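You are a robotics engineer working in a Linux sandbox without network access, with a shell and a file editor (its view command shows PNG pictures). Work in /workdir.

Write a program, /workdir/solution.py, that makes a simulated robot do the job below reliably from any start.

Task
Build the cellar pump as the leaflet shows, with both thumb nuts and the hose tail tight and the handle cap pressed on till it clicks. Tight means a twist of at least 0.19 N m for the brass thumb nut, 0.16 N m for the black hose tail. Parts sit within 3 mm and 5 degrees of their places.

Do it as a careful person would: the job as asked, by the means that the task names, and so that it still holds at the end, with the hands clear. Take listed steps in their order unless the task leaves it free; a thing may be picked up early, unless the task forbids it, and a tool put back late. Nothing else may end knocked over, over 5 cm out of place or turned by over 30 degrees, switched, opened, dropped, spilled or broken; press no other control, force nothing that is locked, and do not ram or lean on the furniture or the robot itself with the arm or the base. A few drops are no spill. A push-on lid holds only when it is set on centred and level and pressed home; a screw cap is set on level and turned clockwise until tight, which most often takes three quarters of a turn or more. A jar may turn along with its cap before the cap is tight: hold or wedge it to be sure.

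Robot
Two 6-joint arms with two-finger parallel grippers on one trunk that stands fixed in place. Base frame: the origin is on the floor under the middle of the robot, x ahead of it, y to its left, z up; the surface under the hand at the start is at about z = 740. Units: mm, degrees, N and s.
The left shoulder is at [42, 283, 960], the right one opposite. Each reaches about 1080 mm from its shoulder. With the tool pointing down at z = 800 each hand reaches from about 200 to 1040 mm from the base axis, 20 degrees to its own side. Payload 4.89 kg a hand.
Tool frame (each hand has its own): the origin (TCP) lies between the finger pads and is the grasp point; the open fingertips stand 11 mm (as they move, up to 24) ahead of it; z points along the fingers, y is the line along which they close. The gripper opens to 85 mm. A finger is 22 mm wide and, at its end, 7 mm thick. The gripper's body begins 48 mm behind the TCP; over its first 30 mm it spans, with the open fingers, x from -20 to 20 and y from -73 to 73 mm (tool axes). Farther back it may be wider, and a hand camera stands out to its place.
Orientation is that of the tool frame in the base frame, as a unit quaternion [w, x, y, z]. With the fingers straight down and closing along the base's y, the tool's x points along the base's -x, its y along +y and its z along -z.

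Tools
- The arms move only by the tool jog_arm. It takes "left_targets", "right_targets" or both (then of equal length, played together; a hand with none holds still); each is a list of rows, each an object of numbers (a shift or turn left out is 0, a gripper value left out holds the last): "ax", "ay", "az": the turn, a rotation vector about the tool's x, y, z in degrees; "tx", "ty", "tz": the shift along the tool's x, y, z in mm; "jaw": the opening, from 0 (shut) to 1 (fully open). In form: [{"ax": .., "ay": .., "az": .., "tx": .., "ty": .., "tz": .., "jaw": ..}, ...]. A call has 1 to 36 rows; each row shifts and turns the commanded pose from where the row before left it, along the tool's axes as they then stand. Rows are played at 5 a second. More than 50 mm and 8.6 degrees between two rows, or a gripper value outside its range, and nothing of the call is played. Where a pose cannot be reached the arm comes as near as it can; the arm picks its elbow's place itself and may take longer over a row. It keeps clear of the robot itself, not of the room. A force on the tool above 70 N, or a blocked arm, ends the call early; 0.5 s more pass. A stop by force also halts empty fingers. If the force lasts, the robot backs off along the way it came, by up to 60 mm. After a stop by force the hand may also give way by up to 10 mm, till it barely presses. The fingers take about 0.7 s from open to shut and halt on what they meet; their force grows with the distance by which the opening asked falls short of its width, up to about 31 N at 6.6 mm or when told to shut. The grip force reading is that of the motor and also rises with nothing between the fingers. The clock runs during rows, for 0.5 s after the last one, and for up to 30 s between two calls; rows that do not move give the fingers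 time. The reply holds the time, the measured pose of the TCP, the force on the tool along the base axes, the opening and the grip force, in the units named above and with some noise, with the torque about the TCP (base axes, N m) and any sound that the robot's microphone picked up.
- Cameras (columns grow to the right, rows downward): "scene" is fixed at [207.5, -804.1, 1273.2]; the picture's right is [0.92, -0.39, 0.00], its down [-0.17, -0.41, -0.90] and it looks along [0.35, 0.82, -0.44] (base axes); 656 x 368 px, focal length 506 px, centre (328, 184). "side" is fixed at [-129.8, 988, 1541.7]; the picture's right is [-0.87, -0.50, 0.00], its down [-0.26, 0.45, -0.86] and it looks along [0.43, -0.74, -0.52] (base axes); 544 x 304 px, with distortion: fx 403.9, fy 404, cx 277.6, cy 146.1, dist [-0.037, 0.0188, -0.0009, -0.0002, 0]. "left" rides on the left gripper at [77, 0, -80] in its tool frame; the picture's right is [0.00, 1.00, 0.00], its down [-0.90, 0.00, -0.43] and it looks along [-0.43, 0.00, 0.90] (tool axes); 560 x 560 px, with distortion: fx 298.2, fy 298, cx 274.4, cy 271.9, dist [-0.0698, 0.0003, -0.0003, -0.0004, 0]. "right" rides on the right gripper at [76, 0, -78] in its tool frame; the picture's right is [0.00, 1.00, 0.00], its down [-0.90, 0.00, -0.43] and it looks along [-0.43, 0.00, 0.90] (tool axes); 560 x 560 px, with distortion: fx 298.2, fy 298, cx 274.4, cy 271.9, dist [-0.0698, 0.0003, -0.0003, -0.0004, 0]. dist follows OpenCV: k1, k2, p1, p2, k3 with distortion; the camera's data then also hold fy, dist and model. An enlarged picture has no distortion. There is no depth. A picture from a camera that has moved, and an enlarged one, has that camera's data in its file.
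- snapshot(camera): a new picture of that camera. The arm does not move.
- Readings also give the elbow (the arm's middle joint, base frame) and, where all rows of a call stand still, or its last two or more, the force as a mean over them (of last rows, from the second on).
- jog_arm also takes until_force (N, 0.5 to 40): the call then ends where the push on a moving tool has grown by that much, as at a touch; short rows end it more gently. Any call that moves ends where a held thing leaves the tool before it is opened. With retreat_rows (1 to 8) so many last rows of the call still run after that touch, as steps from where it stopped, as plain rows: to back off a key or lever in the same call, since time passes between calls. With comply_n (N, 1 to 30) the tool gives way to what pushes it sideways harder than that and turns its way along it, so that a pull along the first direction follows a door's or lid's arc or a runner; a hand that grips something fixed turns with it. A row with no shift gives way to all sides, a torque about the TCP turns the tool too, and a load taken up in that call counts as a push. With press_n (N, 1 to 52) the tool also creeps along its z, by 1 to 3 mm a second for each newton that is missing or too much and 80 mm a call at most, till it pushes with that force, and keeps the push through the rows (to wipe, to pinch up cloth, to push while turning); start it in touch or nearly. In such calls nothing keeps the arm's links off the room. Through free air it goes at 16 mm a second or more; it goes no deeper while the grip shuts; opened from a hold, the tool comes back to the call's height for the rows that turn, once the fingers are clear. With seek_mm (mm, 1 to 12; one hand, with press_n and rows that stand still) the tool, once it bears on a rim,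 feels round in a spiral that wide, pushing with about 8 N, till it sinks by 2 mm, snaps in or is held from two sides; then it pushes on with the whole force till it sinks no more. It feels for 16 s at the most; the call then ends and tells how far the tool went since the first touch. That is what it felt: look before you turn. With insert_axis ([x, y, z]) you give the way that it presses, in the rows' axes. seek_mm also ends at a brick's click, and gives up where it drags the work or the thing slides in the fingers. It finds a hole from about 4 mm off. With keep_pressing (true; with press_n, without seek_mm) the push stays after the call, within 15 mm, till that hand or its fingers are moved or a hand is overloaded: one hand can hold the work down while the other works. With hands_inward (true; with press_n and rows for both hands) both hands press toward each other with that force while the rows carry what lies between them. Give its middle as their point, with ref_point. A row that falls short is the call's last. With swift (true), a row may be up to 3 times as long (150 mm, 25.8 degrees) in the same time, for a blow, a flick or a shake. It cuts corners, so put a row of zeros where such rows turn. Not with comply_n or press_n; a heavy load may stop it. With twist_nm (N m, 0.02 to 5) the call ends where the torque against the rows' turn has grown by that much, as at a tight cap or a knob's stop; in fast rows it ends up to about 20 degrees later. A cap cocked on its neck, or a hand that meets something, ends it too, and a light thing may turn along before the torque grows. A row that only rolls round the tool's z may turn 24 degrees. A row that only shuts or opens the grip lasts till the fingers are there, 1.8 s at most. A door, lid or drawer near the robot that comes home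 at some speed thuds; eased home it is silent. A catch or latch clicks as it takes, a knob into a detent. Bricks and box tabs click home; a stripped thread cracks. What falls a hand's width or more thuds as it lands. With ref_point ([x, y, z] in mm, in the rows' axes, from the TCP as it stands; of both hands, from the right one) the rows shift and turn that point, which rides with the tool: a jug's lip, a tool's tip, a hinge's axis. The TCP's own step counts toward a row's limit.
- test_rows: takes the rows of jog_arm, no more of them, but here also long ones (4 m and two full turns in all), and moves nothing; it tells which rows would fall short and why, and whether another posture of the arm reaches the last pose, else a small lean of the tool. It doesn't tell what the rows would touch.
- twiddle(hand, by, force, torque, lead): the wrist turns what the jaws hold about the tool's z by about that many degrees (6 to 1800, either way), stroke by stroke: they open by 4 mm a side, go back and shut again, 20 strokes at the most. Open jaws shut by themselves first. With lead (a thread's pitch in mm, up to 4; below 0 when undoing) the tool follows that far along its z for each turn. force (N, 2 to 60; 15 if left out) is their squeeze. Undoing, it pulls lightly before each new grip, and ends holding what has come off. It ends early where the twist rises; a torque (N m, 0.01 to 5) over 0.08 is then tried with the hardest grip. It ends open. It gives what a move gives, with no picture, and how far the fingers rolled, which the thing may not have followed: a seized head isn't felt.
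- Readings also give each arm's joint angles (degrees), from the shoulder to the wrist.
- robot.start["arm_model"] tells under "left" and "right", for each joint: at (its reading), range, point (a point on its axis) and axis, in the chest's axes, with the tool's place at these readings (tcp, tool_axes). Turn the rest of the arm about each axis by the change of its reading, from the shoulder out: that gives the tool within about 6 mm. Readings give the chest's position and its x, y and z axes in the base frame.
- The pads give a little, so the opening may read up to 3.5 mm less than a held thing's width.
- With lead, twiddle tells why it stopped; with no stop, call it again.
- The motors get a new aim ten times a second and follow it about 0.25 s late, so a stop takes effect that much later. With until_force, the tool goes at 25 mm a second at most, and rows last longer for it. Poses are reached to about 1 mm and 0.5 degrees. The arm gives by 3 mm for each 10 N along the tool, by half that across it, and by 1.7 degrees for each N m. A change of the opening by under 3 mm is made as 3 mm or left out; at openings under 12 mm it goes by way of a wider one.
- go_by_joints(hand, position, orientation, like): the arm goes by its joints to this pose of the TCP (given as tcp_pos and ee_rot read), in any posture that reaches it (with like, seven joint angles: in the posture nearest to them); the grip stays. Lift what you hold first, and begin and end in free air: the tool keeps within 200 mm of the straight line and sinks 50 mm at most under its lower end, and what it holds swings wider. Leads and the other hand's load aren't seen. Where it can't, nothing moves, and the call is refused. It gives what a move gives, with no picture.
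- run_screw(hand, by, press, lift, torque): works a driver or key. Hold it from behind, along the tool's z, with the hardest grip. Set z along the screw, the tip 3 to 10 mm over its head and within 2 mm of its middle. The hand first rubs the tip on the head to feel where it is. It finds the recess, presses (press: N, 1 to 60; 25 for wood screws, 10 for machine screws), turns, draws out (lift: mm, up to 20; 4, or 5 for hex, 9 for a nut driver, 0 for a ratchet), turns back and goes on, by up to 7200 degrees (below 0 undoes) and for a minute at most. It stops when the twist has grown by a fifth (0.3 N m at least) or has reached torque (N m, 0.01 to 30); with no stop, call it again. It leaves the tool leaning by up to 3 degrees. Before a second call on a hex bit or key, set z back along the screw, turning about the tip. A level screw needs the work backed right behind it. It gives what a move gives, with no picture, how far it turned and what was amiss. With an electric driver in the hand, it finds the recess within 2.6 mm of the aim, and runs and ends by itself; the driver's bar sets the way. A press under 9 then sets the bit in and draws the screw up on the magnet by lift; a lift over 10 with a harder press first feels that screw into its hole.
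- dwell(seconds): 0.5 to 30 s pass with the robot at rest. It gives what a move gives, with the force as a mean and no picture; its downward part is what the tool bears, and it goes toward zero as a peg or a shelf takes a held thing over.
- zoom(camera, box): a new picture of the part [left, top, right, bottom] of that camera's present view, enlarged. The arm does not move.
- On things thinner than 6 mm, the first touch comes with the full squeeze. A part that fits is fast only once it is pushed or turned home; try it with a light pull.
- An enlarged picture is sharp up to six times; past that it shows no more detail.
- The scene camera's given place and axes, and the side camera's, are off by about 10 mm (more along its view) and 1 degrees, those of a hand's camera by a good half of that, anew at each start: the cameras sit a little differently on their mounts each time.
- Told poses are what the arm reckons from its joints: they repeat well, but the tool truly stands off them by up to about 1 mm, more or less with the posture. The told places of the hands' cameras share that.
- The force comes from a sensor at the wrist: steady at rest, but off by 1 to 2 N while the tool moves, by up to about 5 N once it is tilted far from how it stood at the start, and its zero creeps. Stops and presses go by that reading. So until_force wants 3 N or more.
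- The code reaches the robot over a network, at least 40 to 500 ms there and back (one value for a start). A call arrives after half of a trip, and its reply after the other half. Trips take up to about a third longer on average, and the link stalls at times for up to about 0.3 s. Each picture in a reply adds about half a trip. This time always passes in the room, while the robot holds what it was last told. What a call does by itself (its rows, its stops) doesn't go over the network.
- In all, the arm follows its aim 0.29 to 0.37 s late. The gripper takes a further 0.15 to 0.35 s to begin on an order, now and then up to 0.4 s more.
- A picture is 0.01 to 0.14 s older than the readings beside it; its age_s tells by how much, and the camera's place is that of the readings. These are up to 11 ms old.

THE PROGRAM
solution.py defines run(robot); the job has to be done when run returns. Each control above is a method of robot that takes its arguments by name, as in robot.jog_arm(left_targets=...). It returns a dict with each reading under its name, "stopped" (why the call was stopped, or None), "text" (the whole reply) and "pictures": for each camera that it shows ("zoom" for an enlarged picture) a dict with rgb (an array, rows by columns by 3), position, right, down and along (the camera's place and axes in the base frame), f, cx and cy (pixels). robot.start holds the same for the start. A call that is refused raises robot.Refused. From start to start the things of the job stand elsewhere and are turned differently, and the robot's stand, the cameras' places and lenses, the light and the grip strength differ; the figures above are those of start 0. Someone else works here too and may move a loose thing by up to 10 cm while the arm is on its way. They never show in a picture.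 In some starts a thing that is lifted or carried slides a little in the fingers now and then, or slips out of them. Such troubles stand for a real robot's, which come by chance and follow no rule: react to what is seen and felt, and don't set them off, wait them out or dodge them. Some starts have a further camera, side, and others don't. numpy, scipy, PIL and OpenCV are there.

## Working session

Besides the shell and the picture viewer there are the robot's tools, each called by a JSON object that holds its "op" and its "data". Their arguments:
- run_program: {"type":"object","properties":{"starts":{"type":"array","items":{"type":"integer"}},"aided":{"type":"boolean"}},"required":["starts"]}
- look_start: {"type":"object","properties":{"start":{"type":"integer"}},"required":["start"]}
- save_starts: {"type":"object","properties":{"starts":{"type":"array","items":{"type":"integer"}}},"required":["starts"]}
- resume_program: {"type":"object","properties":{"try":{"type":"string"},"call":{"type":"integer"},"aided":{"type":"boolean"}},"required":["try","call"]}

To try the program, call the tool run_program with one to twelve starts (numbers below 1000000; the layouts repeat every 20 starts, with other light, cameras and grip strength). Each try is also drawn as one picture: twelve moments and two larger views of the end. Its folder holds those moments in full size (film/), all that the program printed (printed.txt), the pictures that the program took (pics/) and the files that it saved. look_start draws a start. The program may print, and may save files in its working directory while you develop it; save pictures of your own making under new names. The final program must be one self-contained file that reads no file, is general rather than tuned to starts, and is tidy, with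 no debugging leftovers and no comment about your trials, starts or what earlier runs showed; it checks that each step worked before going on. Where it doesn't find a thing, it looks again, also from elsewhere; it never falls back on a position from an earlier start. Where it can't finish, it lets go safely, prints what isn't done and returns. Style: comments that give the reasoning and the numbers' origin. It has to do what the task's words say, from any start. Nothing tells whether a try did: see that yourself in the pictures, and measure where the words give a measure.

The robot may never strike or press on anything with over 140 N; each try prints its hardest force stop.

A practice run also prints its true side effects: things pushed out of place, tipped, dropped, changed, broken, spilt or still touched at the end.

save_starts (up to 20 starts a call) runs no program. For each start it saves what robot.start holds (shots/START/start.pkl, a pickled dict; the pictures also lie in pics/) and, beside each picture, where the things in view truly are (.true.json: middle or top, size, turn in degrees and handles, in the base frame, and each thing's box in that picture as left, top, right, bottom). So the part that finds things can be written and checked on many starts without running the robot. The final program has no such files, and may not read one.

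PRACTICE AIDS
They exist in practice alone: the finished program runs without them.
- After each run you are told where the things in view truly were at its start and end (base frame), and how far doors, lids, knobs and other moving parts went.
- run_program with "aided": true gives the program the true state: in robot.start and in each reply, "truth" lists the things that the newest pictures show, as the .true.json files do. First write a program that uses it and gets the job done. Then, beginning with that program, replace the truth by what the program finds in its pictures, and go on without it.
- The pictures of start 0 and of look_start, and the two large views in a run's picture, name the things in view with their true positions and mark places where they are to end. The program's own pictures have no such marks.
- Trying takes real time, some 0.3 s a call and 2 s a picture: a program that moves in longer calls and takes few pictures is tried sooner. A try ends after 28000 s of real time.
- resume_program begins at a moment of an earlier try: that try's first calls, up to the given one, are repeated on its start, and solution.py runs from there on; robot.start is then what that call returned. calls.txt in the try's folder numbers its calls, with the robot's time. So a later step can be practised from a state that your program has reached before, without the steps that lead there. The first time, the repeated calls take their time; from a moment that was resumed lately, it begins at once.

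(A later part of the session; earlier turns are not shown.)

```bash
cd /workdir/dev; cat p4_hand.py
```

```text
# ------------------------------------------------------------------ one arm with its gripper and camera

DOWN = turn(y=180)  # fingers straight down, the camera on the side of the robot
ROW_KEYS = ('tx', 'ty', 'tz', 'ax', 'ay', 'az')
STILL = {'tx': 0.0}
GIVE = np.array([0.15, 0.15, 0.3])  # mm that the tool gives for each newton, along its axes
# Joint limits that keep clear of the stretched and the folded elbow, of the wrist's flip and of
# the hand meeting its own forearm.
SOFT_LIMITS = np.array([(-160, 160), (-85, 105), (-1, 1), (10, 155), (0, 200), (20, 160), (-168, 168)])


class Trouble(Exception):
    """Something did not go as planned; the step is taken up again from a new look."""


def opening(gap):
    return {'jaw': float(np.clip(gap / 85, 0, 1))}


def posture(T):
    """A tool pose as place, lean from straight down (two numbers) and turn about its own axis."""
    lean = swing(-UP, T[:3, 2])
    return np.r_[T[:3, 3], rotvec(lean)[:2], heading((inv(lean) @ T @ DOWN)[:3, 0])]


def tool_at(x, y, z, lean_x=0.0, lean_y=0.0, yaw=0.0):
    return shift(x, y, z) @ turn(lean_x, lean_y) @ turn(z=yaw) @ DOWN


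class Hand:
    def __init__(self, robot, side):
        self.robot, self.side = robot, side
        self.sign = 1 if side == 'left' else -1
        self.strength = 0.0  # the hardest grip that it has shown, in N
        self.read(robot.start)
        model = robot.start['arm_model'][side]
        self.zero, self.pivots, self.axes = (np.array(model[k], float) for k in ('at', 'point', 'axis'))
        self.pivots += robot.start['chest position']
        self.zero_tool = self.aim = self.tool
        ranges = np.array(model['range'], float)
        self.limits = np.maximum(SOFT_LIMITS[:, 0], ranges[:, 0]), np.minimum(SOFT_LIMITS[:, 1], ranges[:, 1])
        self.lens = robot.start['pictures'][side]
        self.mount = inv(self.tool) @ View(self.lens).told
        self.correction = np.eye(4)  # from the camera's told pose to its true one
        self.clicked = False  # whether a click was heard while this hand moved

    def read(self, reply):
        w, *xyz = reply[f'{self.side}_ee_rot']
        self.tool = shift(*reply[f'{self.side}_tcp_pos'])
        self.tool[:3, :3] = Rotation.from_quat([*xyz, w]).as_matrix()
        self.joints = np.array(reply[f'{self.side}_joint angles'], float)
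        self.force = np.array(reply[f'{self.side}_ft_force'], float)
        self.torque = np.array(reply[f'{self.side}_ft_torque'], float)
        self.gap = float(reply[f'{self.side}_finger_gap'])
        self.squeeze = float(reply[f'{self.side}_gripper_force'])
        self.strength = max(self.strength, self.squeeze)
        return reply

    # ---- kinematics

    def chain(self, joints):
        """The tool's pose, and a point on each joint's axis and its direction."""
        T, pivots, axes = np.eye(4), [], []
        for pivot, axis, change in zip(self.pivots, self.axes, joints - self.zero):
            pivots.append(place(T, pivot))
            axes.append(T[:3, :3] @ axis)
            step = turn(*axis * change)
            step[:3, 3] = pivot - step[:3, :3] @ pivot
            T = T @ step
        return T @ self.zero_tool, np.array(pivots), np.array(axes)

    def bones(self, joints):
        """Points along the middle of the forearm, the wrist and the gripper."""
        T, pivots, _ = self.chain(joints)
        corners = [*pivots[3:], T[:3, 3]]
        return np.vstack([np.linspace(a, b, 8) for a, b in zip(corners, corners[1:])])

    def solve(self, goal, joints):
        """The joint angles for a pose near to that of the given ones; None if there are none."""
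        for _ in range(12):
            T, pivots, axes = self.chain(joints)
            spin = cv2.Rodrigues(goal[:3, :3] @ T[:3, :3].T)[0].ravel()
            error = np.r_[goal[:3, 3] - T[:3, 3], 200 * spin]
            if norm(error) < 2:
                return joints
            J = np.c_[np.cross(axes, T[:3, 3] - pivots), 200 * axes].T
            change = np.degrees(J.T @ np.linalg.solve(J @ J.T + 25 * np.eye(6), error))
            joints = joints + change * min(1.0, 25 / np.abs(change).max())
        return None

    def line(self, start, joints, goal):
        """A straight way from start to goal, as (first posture, last posture, last joints), turning
        whichever way round the wrist allows; None if the arm cannot follow it."""
        a, b = posture(start), posture(goal)
        short = wrap(b[5] - a[5])
        slack = np.minimum(self.limits[0], joints - 1), np.maximum(self.limits[1], joints + 1)
        for yaw in (short, short - np.copysign(360, short)):
            b[5], q = a[5] + yaw, joints
            count = 1 + int(max(norm((b - a)[:3]) / 90, norm((b - a)[3:5]) / 15, abs(yaw) / 45))
            for u in np.arange(1, count + 1) / count:
                q = self.solve(tool_at(*a + (b - a) * u), q)
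                if q is None or (q < slack[0]).any() or (q > slack[1]).any():
                    break
            else:
                return a, b.copy(), q
        return None

    def reach(self, goal):
        """The joint angles at a pose, coming from where the arm stood at first; None if out of reach."""
        way = self.line(self.zero_tool, self.zero, goal)
        return None if way is None else way[2]

    def eased(self, goal):
        """The pose, or if that is too far out, the same with the tool leaning back as little as will do."""
        axis = unit(np.cross(goal[:3, 3] - self.pivots[0], UP))
        poses = (about(goal[:3, 3], turn(*axis * lean)) @ goal for lean in (0, 8, 16, 24))
        return next((T for T in poses if self.reach(T) is not None), goal)

    # ---- moving

    def jog(self, rows, **options):
        reply = self.robot.jog_arm(**{f'{self.side}_targets': rows}, **options)
        self.follow(rows, reply)
        return reply

    def follow(self, rows, reply):
        """Keeps track of the commanded pose, on which the next rows build. The arm comes to rest
        up to 0.5 mm off it, so one reading tells it only roughly."""
        self.read(reply)
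        self.clicked |= any(sound in str(reply.get('heard')) for sound in ('snap', 'click'))
        start = self.aim
        for row in rows:
            step = [row.get(key, 0.0) for key in ROW_KEYS]
            self.aim = self.aim @ shift(*step[:3]) @ turn(*step[3:])
        relaxed = self.tool @ shift(*-GIVE * (self.force @ self.tool[:3, :3]) * (norm(self.force) > 3))
        off = inv(self.aim) @ relaxed
        lost = reply['stopped'] or norm(off[:3, 3]) > 2 or norm(rotvec(off)) > 1
        far = norm(self.aim[:3, 3] - start[:3, 3]) > 100
        self.aim = relaxed if lost else (self.aim @ shift(*off[:3, 3] * (0.8 if far else 0.3))
                                         @ turn(*rotvec(off) * 0.3))

    def rows_through(self, poses, start=None):
        steps = [inv(a) @ b for a, b in zip([self.aim if start is None else start, *poses], poses)]
        return [dict(zip(ROW_KEYS, map(float, np.r_[step[:3, 3], rotvec(step)]))) for step in steps]

    def glide(self, stops, speed=1.0):
        """A pose for each row of a way through free air: straight from stop to stop, easing in and
        out, at up to 80 mm and 18 degrees a row."""
        poses, at, joints = [], self.aim, self.joints
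        for stop in stops:
            way = self.line(at, joints, stop)
            if way is None:
                raise Trouble(f'the {self.side} arm cannot reach a pose')
            a, b, joints = way
            length = max(norm((b - a)[:3]) / 80, (norm((b - a)[3:5]) + abs(b[5] - a[5])) / 18) / speed
            pace, at = np.array([0.25]), stop
            while pace.sum() < length:
                row = np.arange(len(pace) + 1)
                pace = np.minimum(1, 0.25 + 0.35 * np.minimum(row, row[::-1]))
            poses += [tool_at(*a + (b - a) * u) for u in np.cumsum(pace) / pace.sum()]
        return poses

    def go(self, *stops, speed=1.0, gap=None):
        """Moves through the stops; the fingers take this opening on the way."""
        play({self: self.glide(stops, speed)}, gap)

    def settle(self, goal, within=0.6):
        """Goes to the goal, and again till the readings have it close enough across the tool."""
        for _ in range(4):
            off = inv(goal) @ self.tool
            if norm(off[:3, 3] * [1, 1, 0.4]) < within and norm(rotvec(off)) < 0.5:
                break
            self.go(goal)

    def feel(self, force, *legs):
        """Moves along legs, each a goal and the mm to a row, till the push has grown by `force`.
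        Tells whether it has. A stop takes 0.35 s, in which 1.5 mm a row add 9 N."""
        poses, start = [], self.aim
        for goal, step in legs:
            rest = inv(start) @ goal
            count = 1 + int(max(norm(rest[:3, 3]) / step, norm(rotvec(rest)) / 4))
            poses += [start @ shift(*rest[:3, 3] * u) @ turn(*rotvec(rest) * u)
                      for u in np.arange(1, count + 1) / count]
            start = goal
        return any(self.jog(self.rows_through(poses[first:first + 35]) + [STILL], until_force=force)['stopped']
                   for first in range(0, len(poses), 35))

    def jaws(self, gap, *stops):
        """Opens or shuts the fingers, and when they are there goes through the stops."""
        self.jog([opening(gap), *self.rows_through(self.glide(stops, 0.4)), STILL])

    def holds(self, width):
        """Whether there is a thing this wide between the fingers; the pads give by up to 3.5 mm."""
        return abs(self.gap - width) < 3.8 and self.squeeze > 5

    # ---- looking

    def camera_over(self, point, away, lean_x=0.0, lean_y=0.0, yaw=0.0, inward=0.0):
        """The tool pose from which the camera sees the point `away` mm off: straight along the
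        tool, or by `inward` degrees toward the fingers."""
        sight = place(turn(y=-inward), UP * away)
        return tool_at(*point, lean_x, lean_y, yaw) @ shift(*-self.mount[:3, 3] - sight)

    def eye(self, tool=None):
        return ((self.tool if tool is None else tool) @ self.mount @ self.correction)[:3, 3]

    def look(self, points, border=8.0):
        """An enlarged picture of the room round these points."""
        p = place(inv(self.tool @ self.mount @ self.correction), np.atleast_2d(points))
        depth = np.maximum(p[:, 2:], 20)
        xy = np.clip(p[:, :2] / depth, -1.2, 1.2)
        bent = xy * (1 + self.lens['dist'][0] * (xy * xy).sum(1, keepdims=True))
        uv = [self.lens['cx'], self.lens['cy']] + self.lens['f'] * bent
        side = min(self.lens['rgb'].shape[:2])
        # Past six times an enlarged picture shows no more.
        half = np.clip(np.ptp(uv, axis=0).max() / 2 + border * self.lens['f'] / depth.mean(),
                       side / 11, side / 2)
        middle = np.clip((uv.min(0) + uv.max(0)) / 2, half, side - half)
        return self.picture([int(round(c)) for c in (*middle - half, *middle + half)])

    def picture(self, frame):
        return View(self.robot.zoom(camera=self.side, box=frame)['pictures']['zoom'], self.correction)


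def play(ways, gap=None):
    """Plays the poses of one hand or of both together, 35 rows to a call."""
    longest = max(map(len, ways.values()))
    for first in range(0, longest, 35):
        count = min(35, longest - first) + 1
        rows = {hand: (hand.rows_through(poses[first:first + 35]) + [STILL] * count)[:count]
                for hand, poses in ways.items()}
        for hand in ways if gap else ():
            rows[hand][count // 3] = {**rows[hand][count // 3], **opening(gap)}
        robot = next(iter(ways)).robot
        reply = robot.jog_arm(swift=True, **{f'{hand.side}_targets': rows[hand] for hand in ways})
        for hand in ways:
            hand.follow(rows[hand], reply)
        if reply['stopped']:
            raise Trouble(f"an arm was stopped: {reply['stopped']}")
```

```bash
cd /workdir/dev; cat p5_bench.py
```

```text
# ------------------------------------------------------------------ the leaflet's steps

# A model in the right place has half of its edges or more borne out, one in a wrong place a quarter.
SURE, LIKELY, FAINT = 0.5, 0.33, 0.2


class Piece:
    """One step of the leaflet: a part, where it belongs, how it is held for that, and where it is."""

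    def __init__(self, part, seat, entry, tip, width, bears=0.0, guide=None, spins=range(0, 360, 15),
                 twist=None, pitch=None, wrench=None):
        self.part, self.name = part, part.name
        self.seat = shift(*seat)  # its place in the foot's frame
        self.entry = entry  # how far above that it first meets the pump
        self.bears = bears  # and how far above that it stops sliding on
        self.tip, self.width = tip, width  # the fingertips' height on it, and their opening as they hold it
        self.guide = guide  # the piece that guides it, if that is not the foot
        self.spins = spins  # the ways round in which the fingers may take it
        self.twist, self.pitch = twist, pitch  # if it is screwed on: N m that make it tight, mm a turn
        self.wrench = wrench or (tip, width)  # where the fingers take it to turn it
        self.play = bears + 5 if twist else 0.0  # how far above its seat it may be let go
        self.rest = None  # its pose while no hand has it; None while that is not known
        self.mark = 0.0  # how well the pictures bore that out when it was found
        self.hand = self.grasp = None  # the hand that has it, and its pose in that tool's frame
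        self.span = None  # the fingers' opening when they had shut on it
        self.carried = False  # whether a hand has had it
        self.last_seen = None  # where it was let go or went missing
        self.misses = []  # where a hand went for it in vain
        self.fitted = self.done = False  # whether it is on the pump, and its step finished

    @property
    def pose(self):
        return self.hand.tool @ self.grasp if self.hand else self.rest

    def points(self):
        return place(self.pose, self.part.skin)

    def opened(self, width, spare=8):
        """The opening that clears it by so many mm on each side, for a grip this wide."""
        return SEAL_CLEAR if self.part is SEAL else round(min(85, width + 2 * spare))

    def release(self):
        self.last_seen = place(self.pose, self.part.middle)
        self.rest, self.hand = self.pose, None

    def lose(self):
        self.release()
        self.rest, self.fitted = None, False


def leaflet():
    """Steps 2 to 11; the foot of step 1 stands ready. Each seat is the top of what carries it.
    The first nut comes up twice: it is tightened after the second."""
    strainer = Piece(STRAINER, (0, 0, 10), 25, 5, 58)
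    casing = Piece(CASING, (0, 0, 30), 48, 5, 72, spins=(48, 132, 228, 312))
    shaft = Piece(SHAFT, (0, 0, 14), 20, 46, 6)
    impeller = Piece(IMPELLER, (0, 0, 34), 46, 24, 19.8, guide=shaft)
    seal = Piece(SEAL, (0, 0, 49), 31, 2.3, 29, guide=casing)
    motor = Piece(MOTOR, (0, 0, 57), 23, 54, 55.8)
    nuts = [Piece(NUT, (x, 0, 63), 15, 5, 25.6, 5.9, twist=0.19, pitch=1.0) for x in (-STUD, STUD)]
    poppet = Piece(POPPET, (0, -OUTLET, 62), 12, 17.5, 9.8, guide=casing)
    tail = Piece(TAIL, (0, -OUTLET, 60), 31, 36, 20.5, 7.5, casing, twist=0.16, pitch=2.5, wrench=(9, 39))
    cap = Piece(CAP, (0, 0, 137), 9, 18, 8, 1.0, motor, spins=(0, 180))
    return [strainer, casing, shaft, impeller, seal, motor, *nuts, nuts[0], poppet, tail, cap]


# ------------------------------------------------------------------ moving about the bench


class Bench:
    """Knows where everything is, and moves the hands clear of it."""

    def __init__(self, robot):
        self.robot = robot
        self.hands = [Hand(robot, 'right'), Hand(robot, 'left')]
        self.steps = leaflet()
        self.pieces = list(dict.fromkeys(self.steps))
        self.foot = None

    def other(self, hand):
        return self.hands[hand is self.hands[0]]

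    def held(self, hand):
        return next((piece for piece in self.pieces if piece.hand is hand), None)

    def clicked(self):
        return any(hand.clicked for hand in self.hands)

    def standing(self, skip=()):
        """The pieces that have been found and are in no hand."""
        return [piece for piece in self.pieces
                if piece.rest is not None and not piece.hand and piece not in skip]

    def loose(self):
        return [piece for piece in self.pieces if not piece.fitted and not piece.hand]

    def ceiling(self):
        """The height that is clear of the loose parts, wherever someone may have moved them."""
        return self.foot[2, 3] + 14 + max([SHAFT_BLOCK.high] + [piece.part.height for piece in self.loose()])

    def room(self, points, skip=(), most=30.0):
        """The least distance from these points to anything on the bench."""
        local = place(inv(self.foot), points)
        least = min(most, distance(BENCH, local).min())
        low = local[:, 2] < 30 + most
        if low.any():
            least = min(least, distance(FIXTURES, local[low]).min())
        for part, T in [(FOOT, self.foot)] + [(piece.part, piece.rest) for piece in self.standing(skip)]:
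            near = norm(points - place(T, part.middle), axis=1) < part.radius + least
            if near.any():
                least = min(least, distance(part.solids, place(inv(T), points[near])).min())
        return float(least)

    def way(self, hand, goal, gap=None):
        """The stops of the lowest way to the goal that crosses the bench above the ceiling and
        keeps 18 mm from everything, or as much as its ends do. None if there is none."""
        piece, start = self.held(hand), hand.tool
        points = gripper_skin(round(hand.gap))
        if piece:
            points = np.vstack([points, place(piece.grasp, piece.part.skin)])
        elif gap:
            points = np.vstack([points[::2], gripper_skin(round(gap))[::2]])
        ends = [(T[:3, 3], self.room(place(T, points))) for T in (start, goal)]
        ceiling = self.ceiling() - 3

        def free(T):
            at, swept = T[:3, 3], place(T, points)
            if swept[:, 2].min() < ceiling and min(norm((at - end)[:2]) for end, _ in ends) > 15:
                return False
            return self.room(swept, most=19) >= min(18, *(room - 2 + 0.5 * norm((at - end)[:2]) for end, room in ends))

        low, top = sorted((start[2, 3], goal[2, 3]))
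        for height in (low, *np.arange(low + 20, top, 30), *(top + np.arange(0, 240, 30))):
            stops = [hand.eased(shift(z=height - T[2, 3]) @ T) for T in (start, goal) if height > T[2, 3] + 1] + [goal]
            at, joints = start, hand.joints
            for stop in stops:
                line = hand.line(at, joints, stop)
                if line is None:
                    break
                a, b, joints = line
                count = 1 + int(norm((b - a)[:3]) / 15 + norm((b - a)[3:]) / 10)
                if not all(free(tool_at(*a + (b - a) * u)) for u in np.arange(1, count + 1) / count):
                    break
                at = stop
            else:
                return stops
        return None

    def move(self, hand, goal, gap=None):
        """Takes a hand to a pose, by way of its parking place if need be, opening it to `gap`."""
        stops = self.way(hand, goal, gap)
        if stops is None and self.way(hand, self.parking(hand)):
            self.move(hand, self.parking(hand))
            stops = self.way(hand, goal, gap)
        if stops is None:
            raise Trouble(f'there is no free way for the {hand.side} hand')
        hand.go(*stops, speed=0.6 if self.held(hand) else 1.0, gap=gap)

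    def parking(self, hand):
        return tool_at(500, 0.5 * self.foot[1, 3] + hand.sign * 500, self.foot[2, 3] + 280)

    def park(self, hand):
        if norm(hand.tool - self.parking(hand)) > 10:
            self.move(hand, self.parking(hand))

    def travel(self, hand, goal, gap=None):
        """Takes one hand to a pose, with the other out of its way."""
        self.park(self.other(hand))
        self.move(hand, goal, gap)

    # ---- measuring

    def screens(self, skip=()):
        """Everything but the foot that may hide a thing, as (solids, pose)."""
        return ([(piece.part.solids, piece.pose) for piece in self.pieces
                 if piece.pose is not None and piece not in skip]
                + [(fingers(round(hand.gap)), hand.tool) for hand in self.hands]
                + [(FIXTURES[1:], self.foot)])

    def others(self, piece):
        """The foot, the shaft's block and all other pieces that stand on the bench, as solids."""
        return ([Placed(FOOT.solids + [SHAFT_BLOCK] * (piece.part is not SHAFT), self.foot)]
                + [Placed(other.part.solids, other.rest) for other in self.standing([piece])])

    def measure(self, piece, at, views, reach, trust):
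        """Fits a piece near a pose. Gives how well the best view bears it out, and its pose."""
        screens = self.screens([piece]) + [(FOOT.solids, self.foot)]
        axes = piece.hand.tool[:3, :3] if trust is PINCHED else np.eye(3)
        T, support = fit(piece.part.solids, at, views, reach, trust, screens, axes)
        log('    measure', piece.name, (inv(self.foot) @ T)[:3, 3], rotvec(inv(self.foot) @ swing(UP, T[:3, 2]) @ self.foot)[:2], wrap(heading(T[:3, 0]) - heading(self.foot[:3, 0])), np.array(support))
        return max(support), piece.part.alike(T, at)

    def measure_held(self, piece, views, offset=np.eye(4)):
        """Finds how the piece sits in the fingers now: it may have slid or swung between the pads.
        `offset` takes this arm's poses to those of the views."""
        tool = offset @ piece.hand.tool
        before = tool @ piece.grasp
        support, T = self.measure(piece, before, views, 2.0, PINCHED)
        if support < SURE or piece.part.apart(T, before)[0] > 2:
            pads = place(tool, UP * (tip_depth(piece.hand.gap) - 10))
            slides = [shift(z=-down) @ about(pads, turn(*tool[:3, 1] * tilt))
                      for down in (-4, 0, 4, 8, 13) for tilt in (0, -8, 8, -18, 18)]
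            better, other = best_of(self.measure(piece, slide @ before, views, 2.5, PINCHED) for slide in slides)
            if better > support + 0.1:
                support, T = self.measure(piece, other, views, 1.5, PINCHED)
        log('  held', piece.name, support, (inv(before) @ T)[:3, 3], rotvec(inv(before) @ T))
        if support < LIKELY:
            raise Trouble(f'the {piece.name} is not seen in the fingers')
        piece.grasp = inv(tool) @ T

    def in_hand(self, piece):
        """Whether a piece is still in its hand. The fingers do not feel what they hold from inside."""
        if piece.part is SEAL:
            return self.measure(piece, piece.pose, [piece.hand.look(piece.points())], 2.0, PINCHED)[0] > LIKELY
        return piece.hand.holds(piece.span)

    def seated(self, piece, T, higher=0.0):
        """Whether a pose is on the seat, or up to so many mm over it. The task allows 3 mm and
        5 degrees; half a mm and a degree of that are kept for the error of the pictures."""
        seat = self.foot @ piece.seat
        off, turned = piece.part.apart(T, shift(z=np.clip(T[2, 3] - seat[2, 3], 0, higher)) @ seat)
        return off < 2.5 and turned < 4

    def sits(self, piece, views, least):
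        """The pose of a piece if the views show it on its seat, or on its thread, and bear that
        out well enough; else None. It is also sought higher up, where it may have stuck."""
        seat = piece.part.alike(self.foot @ piece.seat, piece.pose)
        fits = [self.measure(piece, shift(z=higher) @ seat, views, 2.0, GUIDED)
                for higher in np.arange(0, max(8, piece.play + 1), 3.5)]
        # Long straight edges fit at any height, so a pose off the seat has to fit clearly better.
        _, support, T = best_of((support + 0.1 * self.seated(piece, T, piece.play), support, T) for support, T in fits)
        log('  sits', piece.name, support, (inv(seat) @ T)[:3, 3], rotvec(inv(seat) @ T))
        return T if support > least and self.seated(piece, T, piece.play) else None

    def calibrate(self, hand):
        """Finds how the camera truly sits on the hand, from the foot seen in six postures."""
        seen, middle = [], UP * 25
        for away, lean_x, lean_y, yaw in ((330, 0, 0, 0), (260, 0, -28, 0), (260, -28 * hand.sign, 0, 0),
                                          (230, 0, 0, -75), (230, 0, 0, 75), (230, 0, 0, 0)):
            goal = hand.camera_over(place(self.foot, middle), away, lean_x, lean_y, yaw)
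            if hand.reach(goal) is None:
                continue
            self.travel(hand, goal)
            view = hand.look(place(self.foot, FOOT.skin), 20)
            own = [(fingers(round(hand.gap)), hand.tool)]
            _, T = Sketch(view, hand).slide(FOOT, self.foot, 20)
            T, _ = fit(FOOT.solids, T, [view], 5.0, (8.0, 2.0), own)
            T, (support,) = fit(FOOT.solids, T, [view], 1.5, (8.0, 2.0), own)
            log('calibrate', hand.side, T[:3, 3], rotvec(T), support)
            if support > LIKELY:
                seen.append((view.told, inv(view.camera) @ T))
        if len(seen) < 4:
            raise Trouble('the foot was not seen well enough')

        def unpack(x):
            return shift(*x[:3]) @ turn(*x[3:6]), shift(*x[6:9]) @ self.foot @ turn(*x[9:])

        def misfit(x, felt):
            # The arm's own errors are about 0.3 mm and 0.1 degrees, the mount's 5 mm and 0.5.
            correction, foot = unpack(x)
            poses = [told @ correction @ relative for told, relative in seen]
            return np.concatenate([np.r_[(place(T, middle) - place(foot, middle)) / 0.3,
                                         rotvec(T @ inv(foot)) / 0.1] for T in poses]
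                                  + [x[:3] / 5, x[3:6] / 0.5, (foot[2, 3] - np.array(felt)) / 0.05])

        def solve(*felt):
            best = least_squares(misfit, np.zeros(12), loss='soft_l1', f_scale=2.0, args=(felt,))
            hand.correction, foot = unpack(best.x)
            self.foot = shift(*foot[:3, 3]) @ turn(z=heading(foot[:3, 0]))
            log('  correction', best.x[:6], 'foot', foot[:3, 3], rotvec(foot), 'cost', best.cost)

        # The pictures leave the height open by 2 mm; a light touch on the foot's bush settles it.
        solve()
        touch = tool_at(*place(self.foot, UP * ON_BUSH), yaw=heading(self.foot[:3, 0]))
        self.move(hand, shift(z=70) @ touch)
        hand.jaws(0, shift(z=10) @ touch)
        if not hand.feel(4, (shift(z=-7) @ touch, 0.8)):
            raise Trouble('the foot was not felt where it was seen')
        log('  touch', hand.tool[:3, 3], hand.force)
        solve(hand.tool[2, 3] - ON_BUSH)
        hand.go(shift(z=90) @ touch)

    def pump(self, skip=()):
        """The pump as built so far, in the foot's frame."""
        return FOOT.solids + [Placed(piece.part.solids, inv(self.foot) @ piece.rest)
                              for piece in self.standing(skip) if piece.fitted]

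    def watch(self, hand, points):
        """Brings the other hand to where its camera sees these points from the side, as near to
        square to this hand's view as the pump and the fingers allow. Gives the hands that see."""
        helper, middle = self.other(hand), points.mean(0)
        own, bones = heading(hand.eye() - middle), hand.bones(hand.joints)
        solids = [Placed(self.pump(), self.foot), Placed(fingers(round(hand.gap)), hand.tool)]
        choices = []
        for side in helper.sign * np.arange(50, 151, 20):
            lean = 30 * unit(np.cross(UP, turn(z=side)[:3, 0]))
            goal = helper.camera_over(middle, 330, *lean[:2], side - 180, 30)
            joints = helper.reach(goal)
            if joints is not None and norm(helper.bones(joints)[:, None] - bones, axis=2).min() > 150:
                shown = 1 - hidden(solids, points, helper.eye(goal)).mean()
                choices.append((shown * (0.3 + abs(np.sin(np.radians(side - own)))), goal))
        for _, goal in best_first(choices):
            stops = self.way(helper, goal, 85)
            if stops:
                helper.go(*stops, gap=85)
                return [hand, helper]
        return [hand]

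    def survey(self, hands, piece):
        """Pictures of the pump and of a piece at it. An arm's reckoning is off by up to a millimetre,
        so each camera is then shifted till it has the pump where it is known to stand. Gives the
        views and the shift of the first."""
        corners = place(self.foot, [(x, y, z) for x in (-80, 80) for y in (-45, 45) for z in (0, 40)])
        screens = self.screens([other for other in self.pieces if other.fitted and other is not piece])
        views, shifts = [], []
        for hand in hands:
            view = hand.look(np.vstack([piece.points(), corners]), 3)
            # The nest lets the foot turn by two degrees.
            T, (support,) = fit(self.pump([piece]), self.foot, [view], 2.5, (1.5, (0.05, 0.05, 1.5)), screens)
            log('    survey', hand.side, (inv(self.foot) @ T)[:3, 3], rotvec(inv(self.foot) @ T), support)
            shifts.append(self.foot @ inv(T) if support > LIKELY else np.eye(4))
            view.camera = shifts[-1] @ view.camera
            views.append(view)
        return views, shifts[0]

    def check(self, piece, hands):
        """Whether a piece that no hand holds is seen on its seat; if in doubt, it looks from the side too."""
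        for _ in range(2):
            T = self.sits(piece, self.survey(hands, piece)[0], LIKELY)
            if T is not None:
                piece.rest, piece.fitted = T, True
                return True
            if len(hands) < 2:
                hands = self.watch(hands[0], place(piece.rest, piece.part.few))
        return False
```

```bash
cd /workdir/dev; cat p6_find.py p7_screw.py
```

```text
# ------------------------------------------------------------------ finding the parts

# Shifts (x, y) of the place from which the bench is looked over, for when a thing is not found.
OUTLOOKS = ((0, 0), (-130, 0), (60, -190), (60, 190))


class Finder(Bench):
    """Finds the foot and the loose parts in pictures from the hands."""

    def __init__(self, robot):
        super().__init__(robot)
        self.first_look, self.laid_out = [], {}  # the first pictures of the parts, and where each was in them

    def overview(self, x, y):
        """Four pictures of the bench, from both hands high over either side of this place.
        Together they span about 450 mm ahead and 1100 across."""
        play({hand: hand.glide([hand.eased(shift(z=max(2, TABLE + 260 - hand.tool[2, 3])) @ hand.tool),
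                                tool_at(x, y + 240 * hand.sign, TABLE + 390)]) for hand in self.hands}, 85)
        return [Sketch(hand.picture([left, 10, left + 320, 330]), hand) for hand in self.hands for left in (10, 230)]

    def find_foot(self):
        def level(spot):
            return [shift(*spot[:2], TABLE + BOARD) @ turn(z=spin) for spin in range(0, 180, 10)]

        spots = np.array([(x, y, TABLE + 30) for x in range(320, 961, 40) for y in range(-400, 401, 40)])
        for dx, dy in OUTLOOKS:
            sketches = self.overview(620 + dx, dy)
            found = []
            for T in search(FOOT, sketches, spots, level):
                for sketch in sketches:
                    if sketch.view.shows(place(T, FOOT.few)).all():
                        fitted, (support,) = fit(FOOT.solids, T, [sketch.view], 6.0, (10.0, (1, 1, 8)))
                        ends = [fitted, fitted @ turn(z=180)]
                        arrows = [sketch.area('yellow', place(end, ARROW), 10) for end in ends]
                        log('  foot', fitted[:3, 3], rotvec(fitted), support, arrows)
                        if support > LIKELY and max(arrows) > 20 + 2 * min(arrows):
                            found.append((support, ends[int(np.argmax(arrows))]))
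            if found:
                _, T = best_of(found)
                self.foot = shift(*T[:3, 3]) @ turn(z=heading(T[:3, 0]))
                return
        raise Trouble('the pump foot was not found')

    def resting(self, part, spot, anyhow):
        """The poses in which a part may rest at a spot: as laid out, or fallen anyhow."""
        local = place(inv(self.foot), spot) * [1, 1, 0]
        spins = np.arange(0, part.period or 1, 10)
        turns = [turn(z=spin) for spin in spins]
        # Near the board's edge a part may lean outward, with one side on the bench.
        outward = local - np.clip(local, [-310, -80, 0], [310, 160, 0])
        if 0 < norm(outward) < 90:
            turns += [turn(*tilt * unit(np.cross(UP, outward))) @ each for tilt in (11, 22) for each in turns]
        # The tail and the poppet stand on little, and are as likely to lie; the shaft stands only in a hole.
        if anyhow or part in (TAIL, POPPET):
            turns = [] if part is SHAFT else turns
            turns += [turn(y=180) @ turn(z=spin) for spin in spins if part not in REVERSIBLE]
            tilts = (90,) if part is SHAFT else (68, 90, 108)
            turns += [turn(z=way) @ turn(y=tilt) @ turn(z=spin)
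                      for way, tilt, spin in product(range(0, 360, 15), tilts, range(0, part.period or 1, 90))]
        # What has fallen may also have come to rest on the pump.
        lifts = (0, 30, 60) if anyhow and distance(FOOT.solids, local) < 25 else (0,)
        poses = []
        for each in turns:
            T = shift(*local) @ each @ shift(*-part.middle)
            points = place(T, part.few)
            sunk = (ground(points, FIXTURES if part is SEAL else FIXTURES[:1]) - points[:, 2]).max()
            poses += [self.foot @ shift(z=sunk + lift) @ T for lift in lifts]
        return poses

    def judge(self, piece, T, sketches):
        """Fits a loose piece near a pose. Gives a mark for its edges and its colour, and the pose."""
        # A few edges that peep out from behind another thing would match anything.
        points, others = place(T, piece.part.few), self.others(piece)
        sketches = [sketch for sketch in sketches if sketch.view.shows(points).mean() > 0.85
                    and hidden(others, points, sketch.view.eye).mean() < 0.65]
        if not sketches:
            return 0.0, T
        views = [sketch.view for sketch in sketches]
        support, T = self.measure(piece, T, views, 3.0, LEVEL)
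        better, leaning = self.measure(piece, T, views, 2.0, RESTING)
        if better > support + 0.03:
            support, T = better, leaning
        if piece.part in REVERSIBLE and T[2, 2] < 0:
            T = piece.part.flipped(T)
        # Upside down is the less likely where the pictures leave it open.
        return (support * max(sketch.coloured(piece.part, T).item() for sketch in sketches)
                * (0.85 if T[2, 2] < -0.7 else 1)), T

    def leaning(self, part, T, sketches):
        """The likeliest pose of a part that is tipped from pose T, as it leans on something."""
        slid, low = [], place(T, part.few)[:, 2].min()
        sketches = [sketch for sketch in sketches if sketch.view.shows(T[:3, 3])] or sketches
        for way, tilt in product(range(0, 360, 45), (9, 18, 27)):
            tipped = about(place(T, part.middle), turn(*tilt * turn(z=way)[:3, 0])) @ T
            tipped = shift(z=low - place(tipped, part.few)[:, 2].min()) @ tipped
            slid += [sketch.slide(part, tipped, 8) for sketch in sketches]
        return best_of(slid)[1]

    def find(self, piece, sketches, spots, anyhow, guesses=(), misses=()):
        """Seeks a loose piece at the guessed poses and round these spots, and counts less what is
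        near a place where it has been missed. Gives the best mark and pose."""
        part, others = piece.part, self.others(piece) + [Placed([LEAFLET], self.foot)]

        def free(T):
            return (distance(others, place(T, part.few)) < 1).mean() < 0.25

        def weighed(T):
            mark, T = self.judge(piece, T, sketches)
            return mark * 0.7 ** sum(norm(place(T, part.middle) - miss) < 20 for miss in misses), T

        poses = search(part, sketches, spots, lambda spot: self.resting(part, spot, anyhow), free)
        best = best_of([(0.0, None), *map(weighed, (*guesses, *poses))])
        if anyhow and best[0] < SURE:
            best = best_of([best, *(weighed(self.leaning(part, T, sketches)) for T in poses[:6])])
        if best[1] is not None and part in (POPPET, NUT, SEAL):  # their two ends look much alike
            best = best_of([best, weighed(part.flipped(best[1]))])
        log('  find', piece.name, best[0], None if best[1] is None else (place(inv(self.foot) @ best[1], part.middle), round(angle(best[1][:3, 2], UP))))
        return best

    def find_again(self, piece, sketches, news, effort):
        """Seeks a loose piece as laid out, or near where it was; with an effort of 1 then anyhow and
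        anywhere else, and with 2 even on the pump, which has the colours of many parts. `news` are
        the sketches without what cannot be this piece. Gives the best mark and pose."""
        spots = place(self.foot, [(x, y, 15) for x in range(-520, 521, 40) for y in range(-400, 201, 40)])
        homes = [self.foot @ SHAFT_HOME] if piece.part is SHAFT else []
        as_laid = sketches, spots[distance(self.others(piece), spots) > piece.part.radius - 40], False, []
        if piece.last_seen is None:
            if homes:  # white and thin, it shows well only from close by, where it is checked
                return 1.0, homes[0]
            stages = [as_laid, (sketches, spots, True, [])]
        else:
            # Someone may have moved it by 100 mm; what fell may have rolled, or be on its seat.
            # What was missed may never have been there.
            near = norm((spots - piece.last_seen)[:, :2], axis=1) < 200
            apart = distance(FOOT.solids, place(inv(self.foot), spots) * [1, 1, 0]) >= 25
            seats = [shift(z=higher) @ self.foot @ piece.seat
                     for higher in np.arange(0, piece.bears + 2, 3) if piece.carried]
            stages = [(news, spots[near & apart], True, seats + homes), (news, spots[~near & apart], True, [])]
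            if piece.misses:
                stages.append(as_laid)
            if piece.carried and effort > 1:
                stages.append((news, spots[~apart], True, []))
        best = FAINT, None
        for stage in stages if effort else stages[:1]:
            best = best_of([best, self.find(piece, *stage, piece.misses)])
            if best[0] > LIKELY:
                break
        return best

    def look_round(self, wanted):
        """Looks the bench over till the wanted piece is found; a faint match counts only after a look
        from elsewhere. The others are checked too, the large ones first, as they hide and resemble
        small ones. What has gone missing is sought where the bench has changed since the first look."""
        best = FAINT, None
        for count, (dx, dy) in enumerate(OUTLOOKS):
            sketches = self.overview(self.foot[0, 3] + 15 + dx, self.foot[1, 3] + dy)
            loose = sorted(self.loose(), key=lambda piece: -piece.part.area)
            for piece in loose:
                if (piece.rest is not None and piece.part is not SHAFT
                        and any(sketch.view.shows(piece.points()).all() for sketch in sketches)
                        and self.judge(piece, piece.rest, sketches)[0] < FAINT):
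                    piece.lose()
            for piece in (piece for piece in loose if piece.rest is None):
                news = sketches
                if piece in self.laid_out and not count:
                    own = [points for other, points in self.laid_out.items() if other.part is piece.part]
                    news = [sketch.news(before, own) for sketch, before in zip(sketches, self.first_look)]
                piece.mark, piece.rest = self.find_again(piece, sketches, news, 1 + count if piece is wanted else 0)
            if not self.first_look:
                self.first_look, self.laid_out = sketches, {piece: piece.points() for piece in self.standing()}
            best = best_of([best, (wanted.mark, wanted.rest)])
            if best[0] > (FAINT if count else LIKELY):
                wanted.mark, wanted.rest = best
                return
            wanted.rest = None
        raise Trouble(f'the {wanted.name} was not found')
# ------------------------------------------------------------------ screwing by hand


class Screwing:
    """A hand that turns a piece on its thread, stroke by stroke, as the motor beside it leaves
    the fingers only 40 degrees either way from broadside."""

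    STROKE = 77.0  # three swift rows

    def __init__(self, hand, piece, broadside):
        self.hand, self.piece = hand, piece
        self.tip, self.width = piece.wrench
        self.lead = piece.pitch * self.STROKE / 360  # the mm that a stroke takes it down
        self.first = broadside + self.STROKE / 2  # the tool's yaw where a stroke begins
        self.base = piece.rest[:3, 3].copy()  # the middle of its underside, as this arm reckons
        self.felt = False  # whether the fingers have felt where its axis is
        self.left = None  # the mm of thread that are left
        self.zero = None  # the twist sensor's reading with the fingers open

    def pose(self, share, higher=0.0):
        """The tool's pose at this share of a stroke; it sinks with the thread."""
        height = self.tip + tip_depth(self.width) + higher - share * self.lead
        return tool_at(*self.base + UP * height, yaw=self.first - share * self.STROKE)

    def above(self):
        return self.pose(0.5, self.piece.part.height - self.tip + 25)

    def in_reach(self):
        return all(self.hand.reach(T) is not None for T in (self.pose(0), self.pose(1), self.above()))

    def place(self, base, left):
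        """Takes in what a picture shows. Once the fingers have felt the axis, they know it better."""
        self.base, self.left = np.r_[self.base[:2] if self.felt else base[:2], base[2]], left

    def strokes_left(self):
        """How many brisk strokes the thread has room for. The pictures may be out by 1.5 mm, and the
        tail, which binds within 15 degrees, would get 0.8 N m from one too many."""
        return int((self.left - 1.5 * (self.piece.part is TAIL)) / self.lead)

    def sink(self, share):
        sunk = np.clip(self.left + 0.5, 0, share * self.lead)
        self.base[2] -= sunk
        self.left -= sunk

    def twist(self):
        return self.hand.torque[2] - self.zero

    def come_down(self):
        stopped = self.hand.feel(6, (self.pose(0.5, 20), 8), (self.pose(0.5), 4))
        if stopped and self.hand.tool[2, 3] > self.pose(0.5, 2)[2, 3]:
            raise Trouble(f'the fingers met something on their way to the {self.piece.name}')
        # One reading is good to about 0.015 N m.
        self.zero = np.mean([self.hand.torque[2]] + [self.hand.jog([STILL])[f'{self.hand.side}_ft_torque'][2]
                                                     for _ in range(3)])

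    def new_grip(self, start):
        """The rows that open the fingers, swing them back and shut them. A row that does nothing
        but open or shut lasts till they are there, so they never drag the piece back."""
        share = wrap(self.first - posture(start)[5]) / self.STROKE
        back = [self.pose(each) for each in np.linspace(share, 0, 4 if share < 1.002 else 5)[1:]]
        return [opening(self.width + 6), *self.hand.rows_through(back, start), opening(0)]

    def play(self, rows):
        """Plays rows that end with the piece held, and shifts the axis toward where the fingers
        feel no push from the side."""
        reply = self.hand.jog(rows + [STILL], swift=True)
        if reply['stopped']:
            raise Trouble(f"the {self.piece.name} could not be turned: {reply['stopped']}")
        if not self.hand.holds(self.width):
            raise Trouble(f'the {self.piece.name} is not between the fingers')
        across = self.hand.tool[:3, 1]
        self.base += across * (self.hand.force @ across) * GIVE[1] * 0.6
        self.felt = True

    def spin(self, strokes):
        """Brisk strokes, three to a call. Tells whether the piece resists at the end of them."""
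        for first in range(0, strokes, 3):
            rows, at = [], self.hand.aim
            for _ in range(min(3, strokes - first)):
                turning = [self.pose(share) for share in (1 / 3, 2 / 3, 1)]
                rows += self.new_grip(at) + self.hand.rows_through(turning, self.pose(0))
                self.sink(1)
                at = turning[-1]
            self.play(rows)
            log('  spun', self.hand.tool[:3, 3], self.hand.force, self.twist(), self.hand.gap)
            if self.twist() > self.piece.twist:
                break
        return self.twist() > 0.06

    def stroke(self, twist):
        """One slow stroke from a new grip; tells whether it was stopped by a twist of so many N m."""
        hand = self.hand
        self.play(self.new_grip(hand.aim) + [STILL])
        rows = hand.rows_through([self.pose(share) for share in np.arange(1, 13) / 12])
        stopped = hand.jog(rows + [STILL], twist_nm=float(max(0.08, twist - self.twist())))['stopped']
        self.sink(wrap(self.first - posture(hand.tool)[5]) / self.STROKE)
        log('  stroke', twist, 'done', wrap(self.first - posture(hand.tool)[5]), 'now', self.twist(), hand.force, hand.gap, bool(stopped))
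        return bool(stopped) and 'torque' in stopped

    def probe(self, enough):
        """The most twist that the piece is felt to stand, as a mean of two readings, up to about `enough`
        N m. From a new grip the hand turns on by a few degrees at a time, over one of the twelve
        corners, on which the fingers hold best. It does not pause, as they creep under load."""
        self.play(self.new_grip(self.hand.aim) + [STILL])
        turned = most = 0
        while turned < 45 and most <= enough:
            before = self.twist()
            turned += 2 if before > 0.12 else 4
            self.hand.jog(self.hand.rows_through([self.pose(turned / self.STROKE)]))
            most = max(most, (before + self.twist()) / 2)
            log('  probe', turned, self.twist(), self.hand.force)
        return most

    def tighten(self, gentle):
        """Turns on till the twist is more than that asked by four times the sensor's noise, or just
        clear of it where weak fingers have long given no more. Tells whether it got so far."""
        tight, bound = self.piece.twist, 0
        for count in range(24 if gentle else 12):  # for 5 mm of thread or more
            # Slipping fingers may end a brisk stroke between two corners, where they feel nothing.
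            binds = self.stroke(tight) if gentle else (self.spin(3) or count > 2)
            if binds:
                enough = tight + (0.06 if bound < 2 else 0.025)
                most = self.twist() if self.twist() > tight + 0.06 else self.probe(enough)
                bound += most > 0.12
                if most > enough or bound == 6:
                    return most > enough
        raise Trouble(f'the {self.piece.name} turns without binding')

    def let_go(self):
        self.hand.jaws(self.width + 8, self.pose(0.5), self.above())
```

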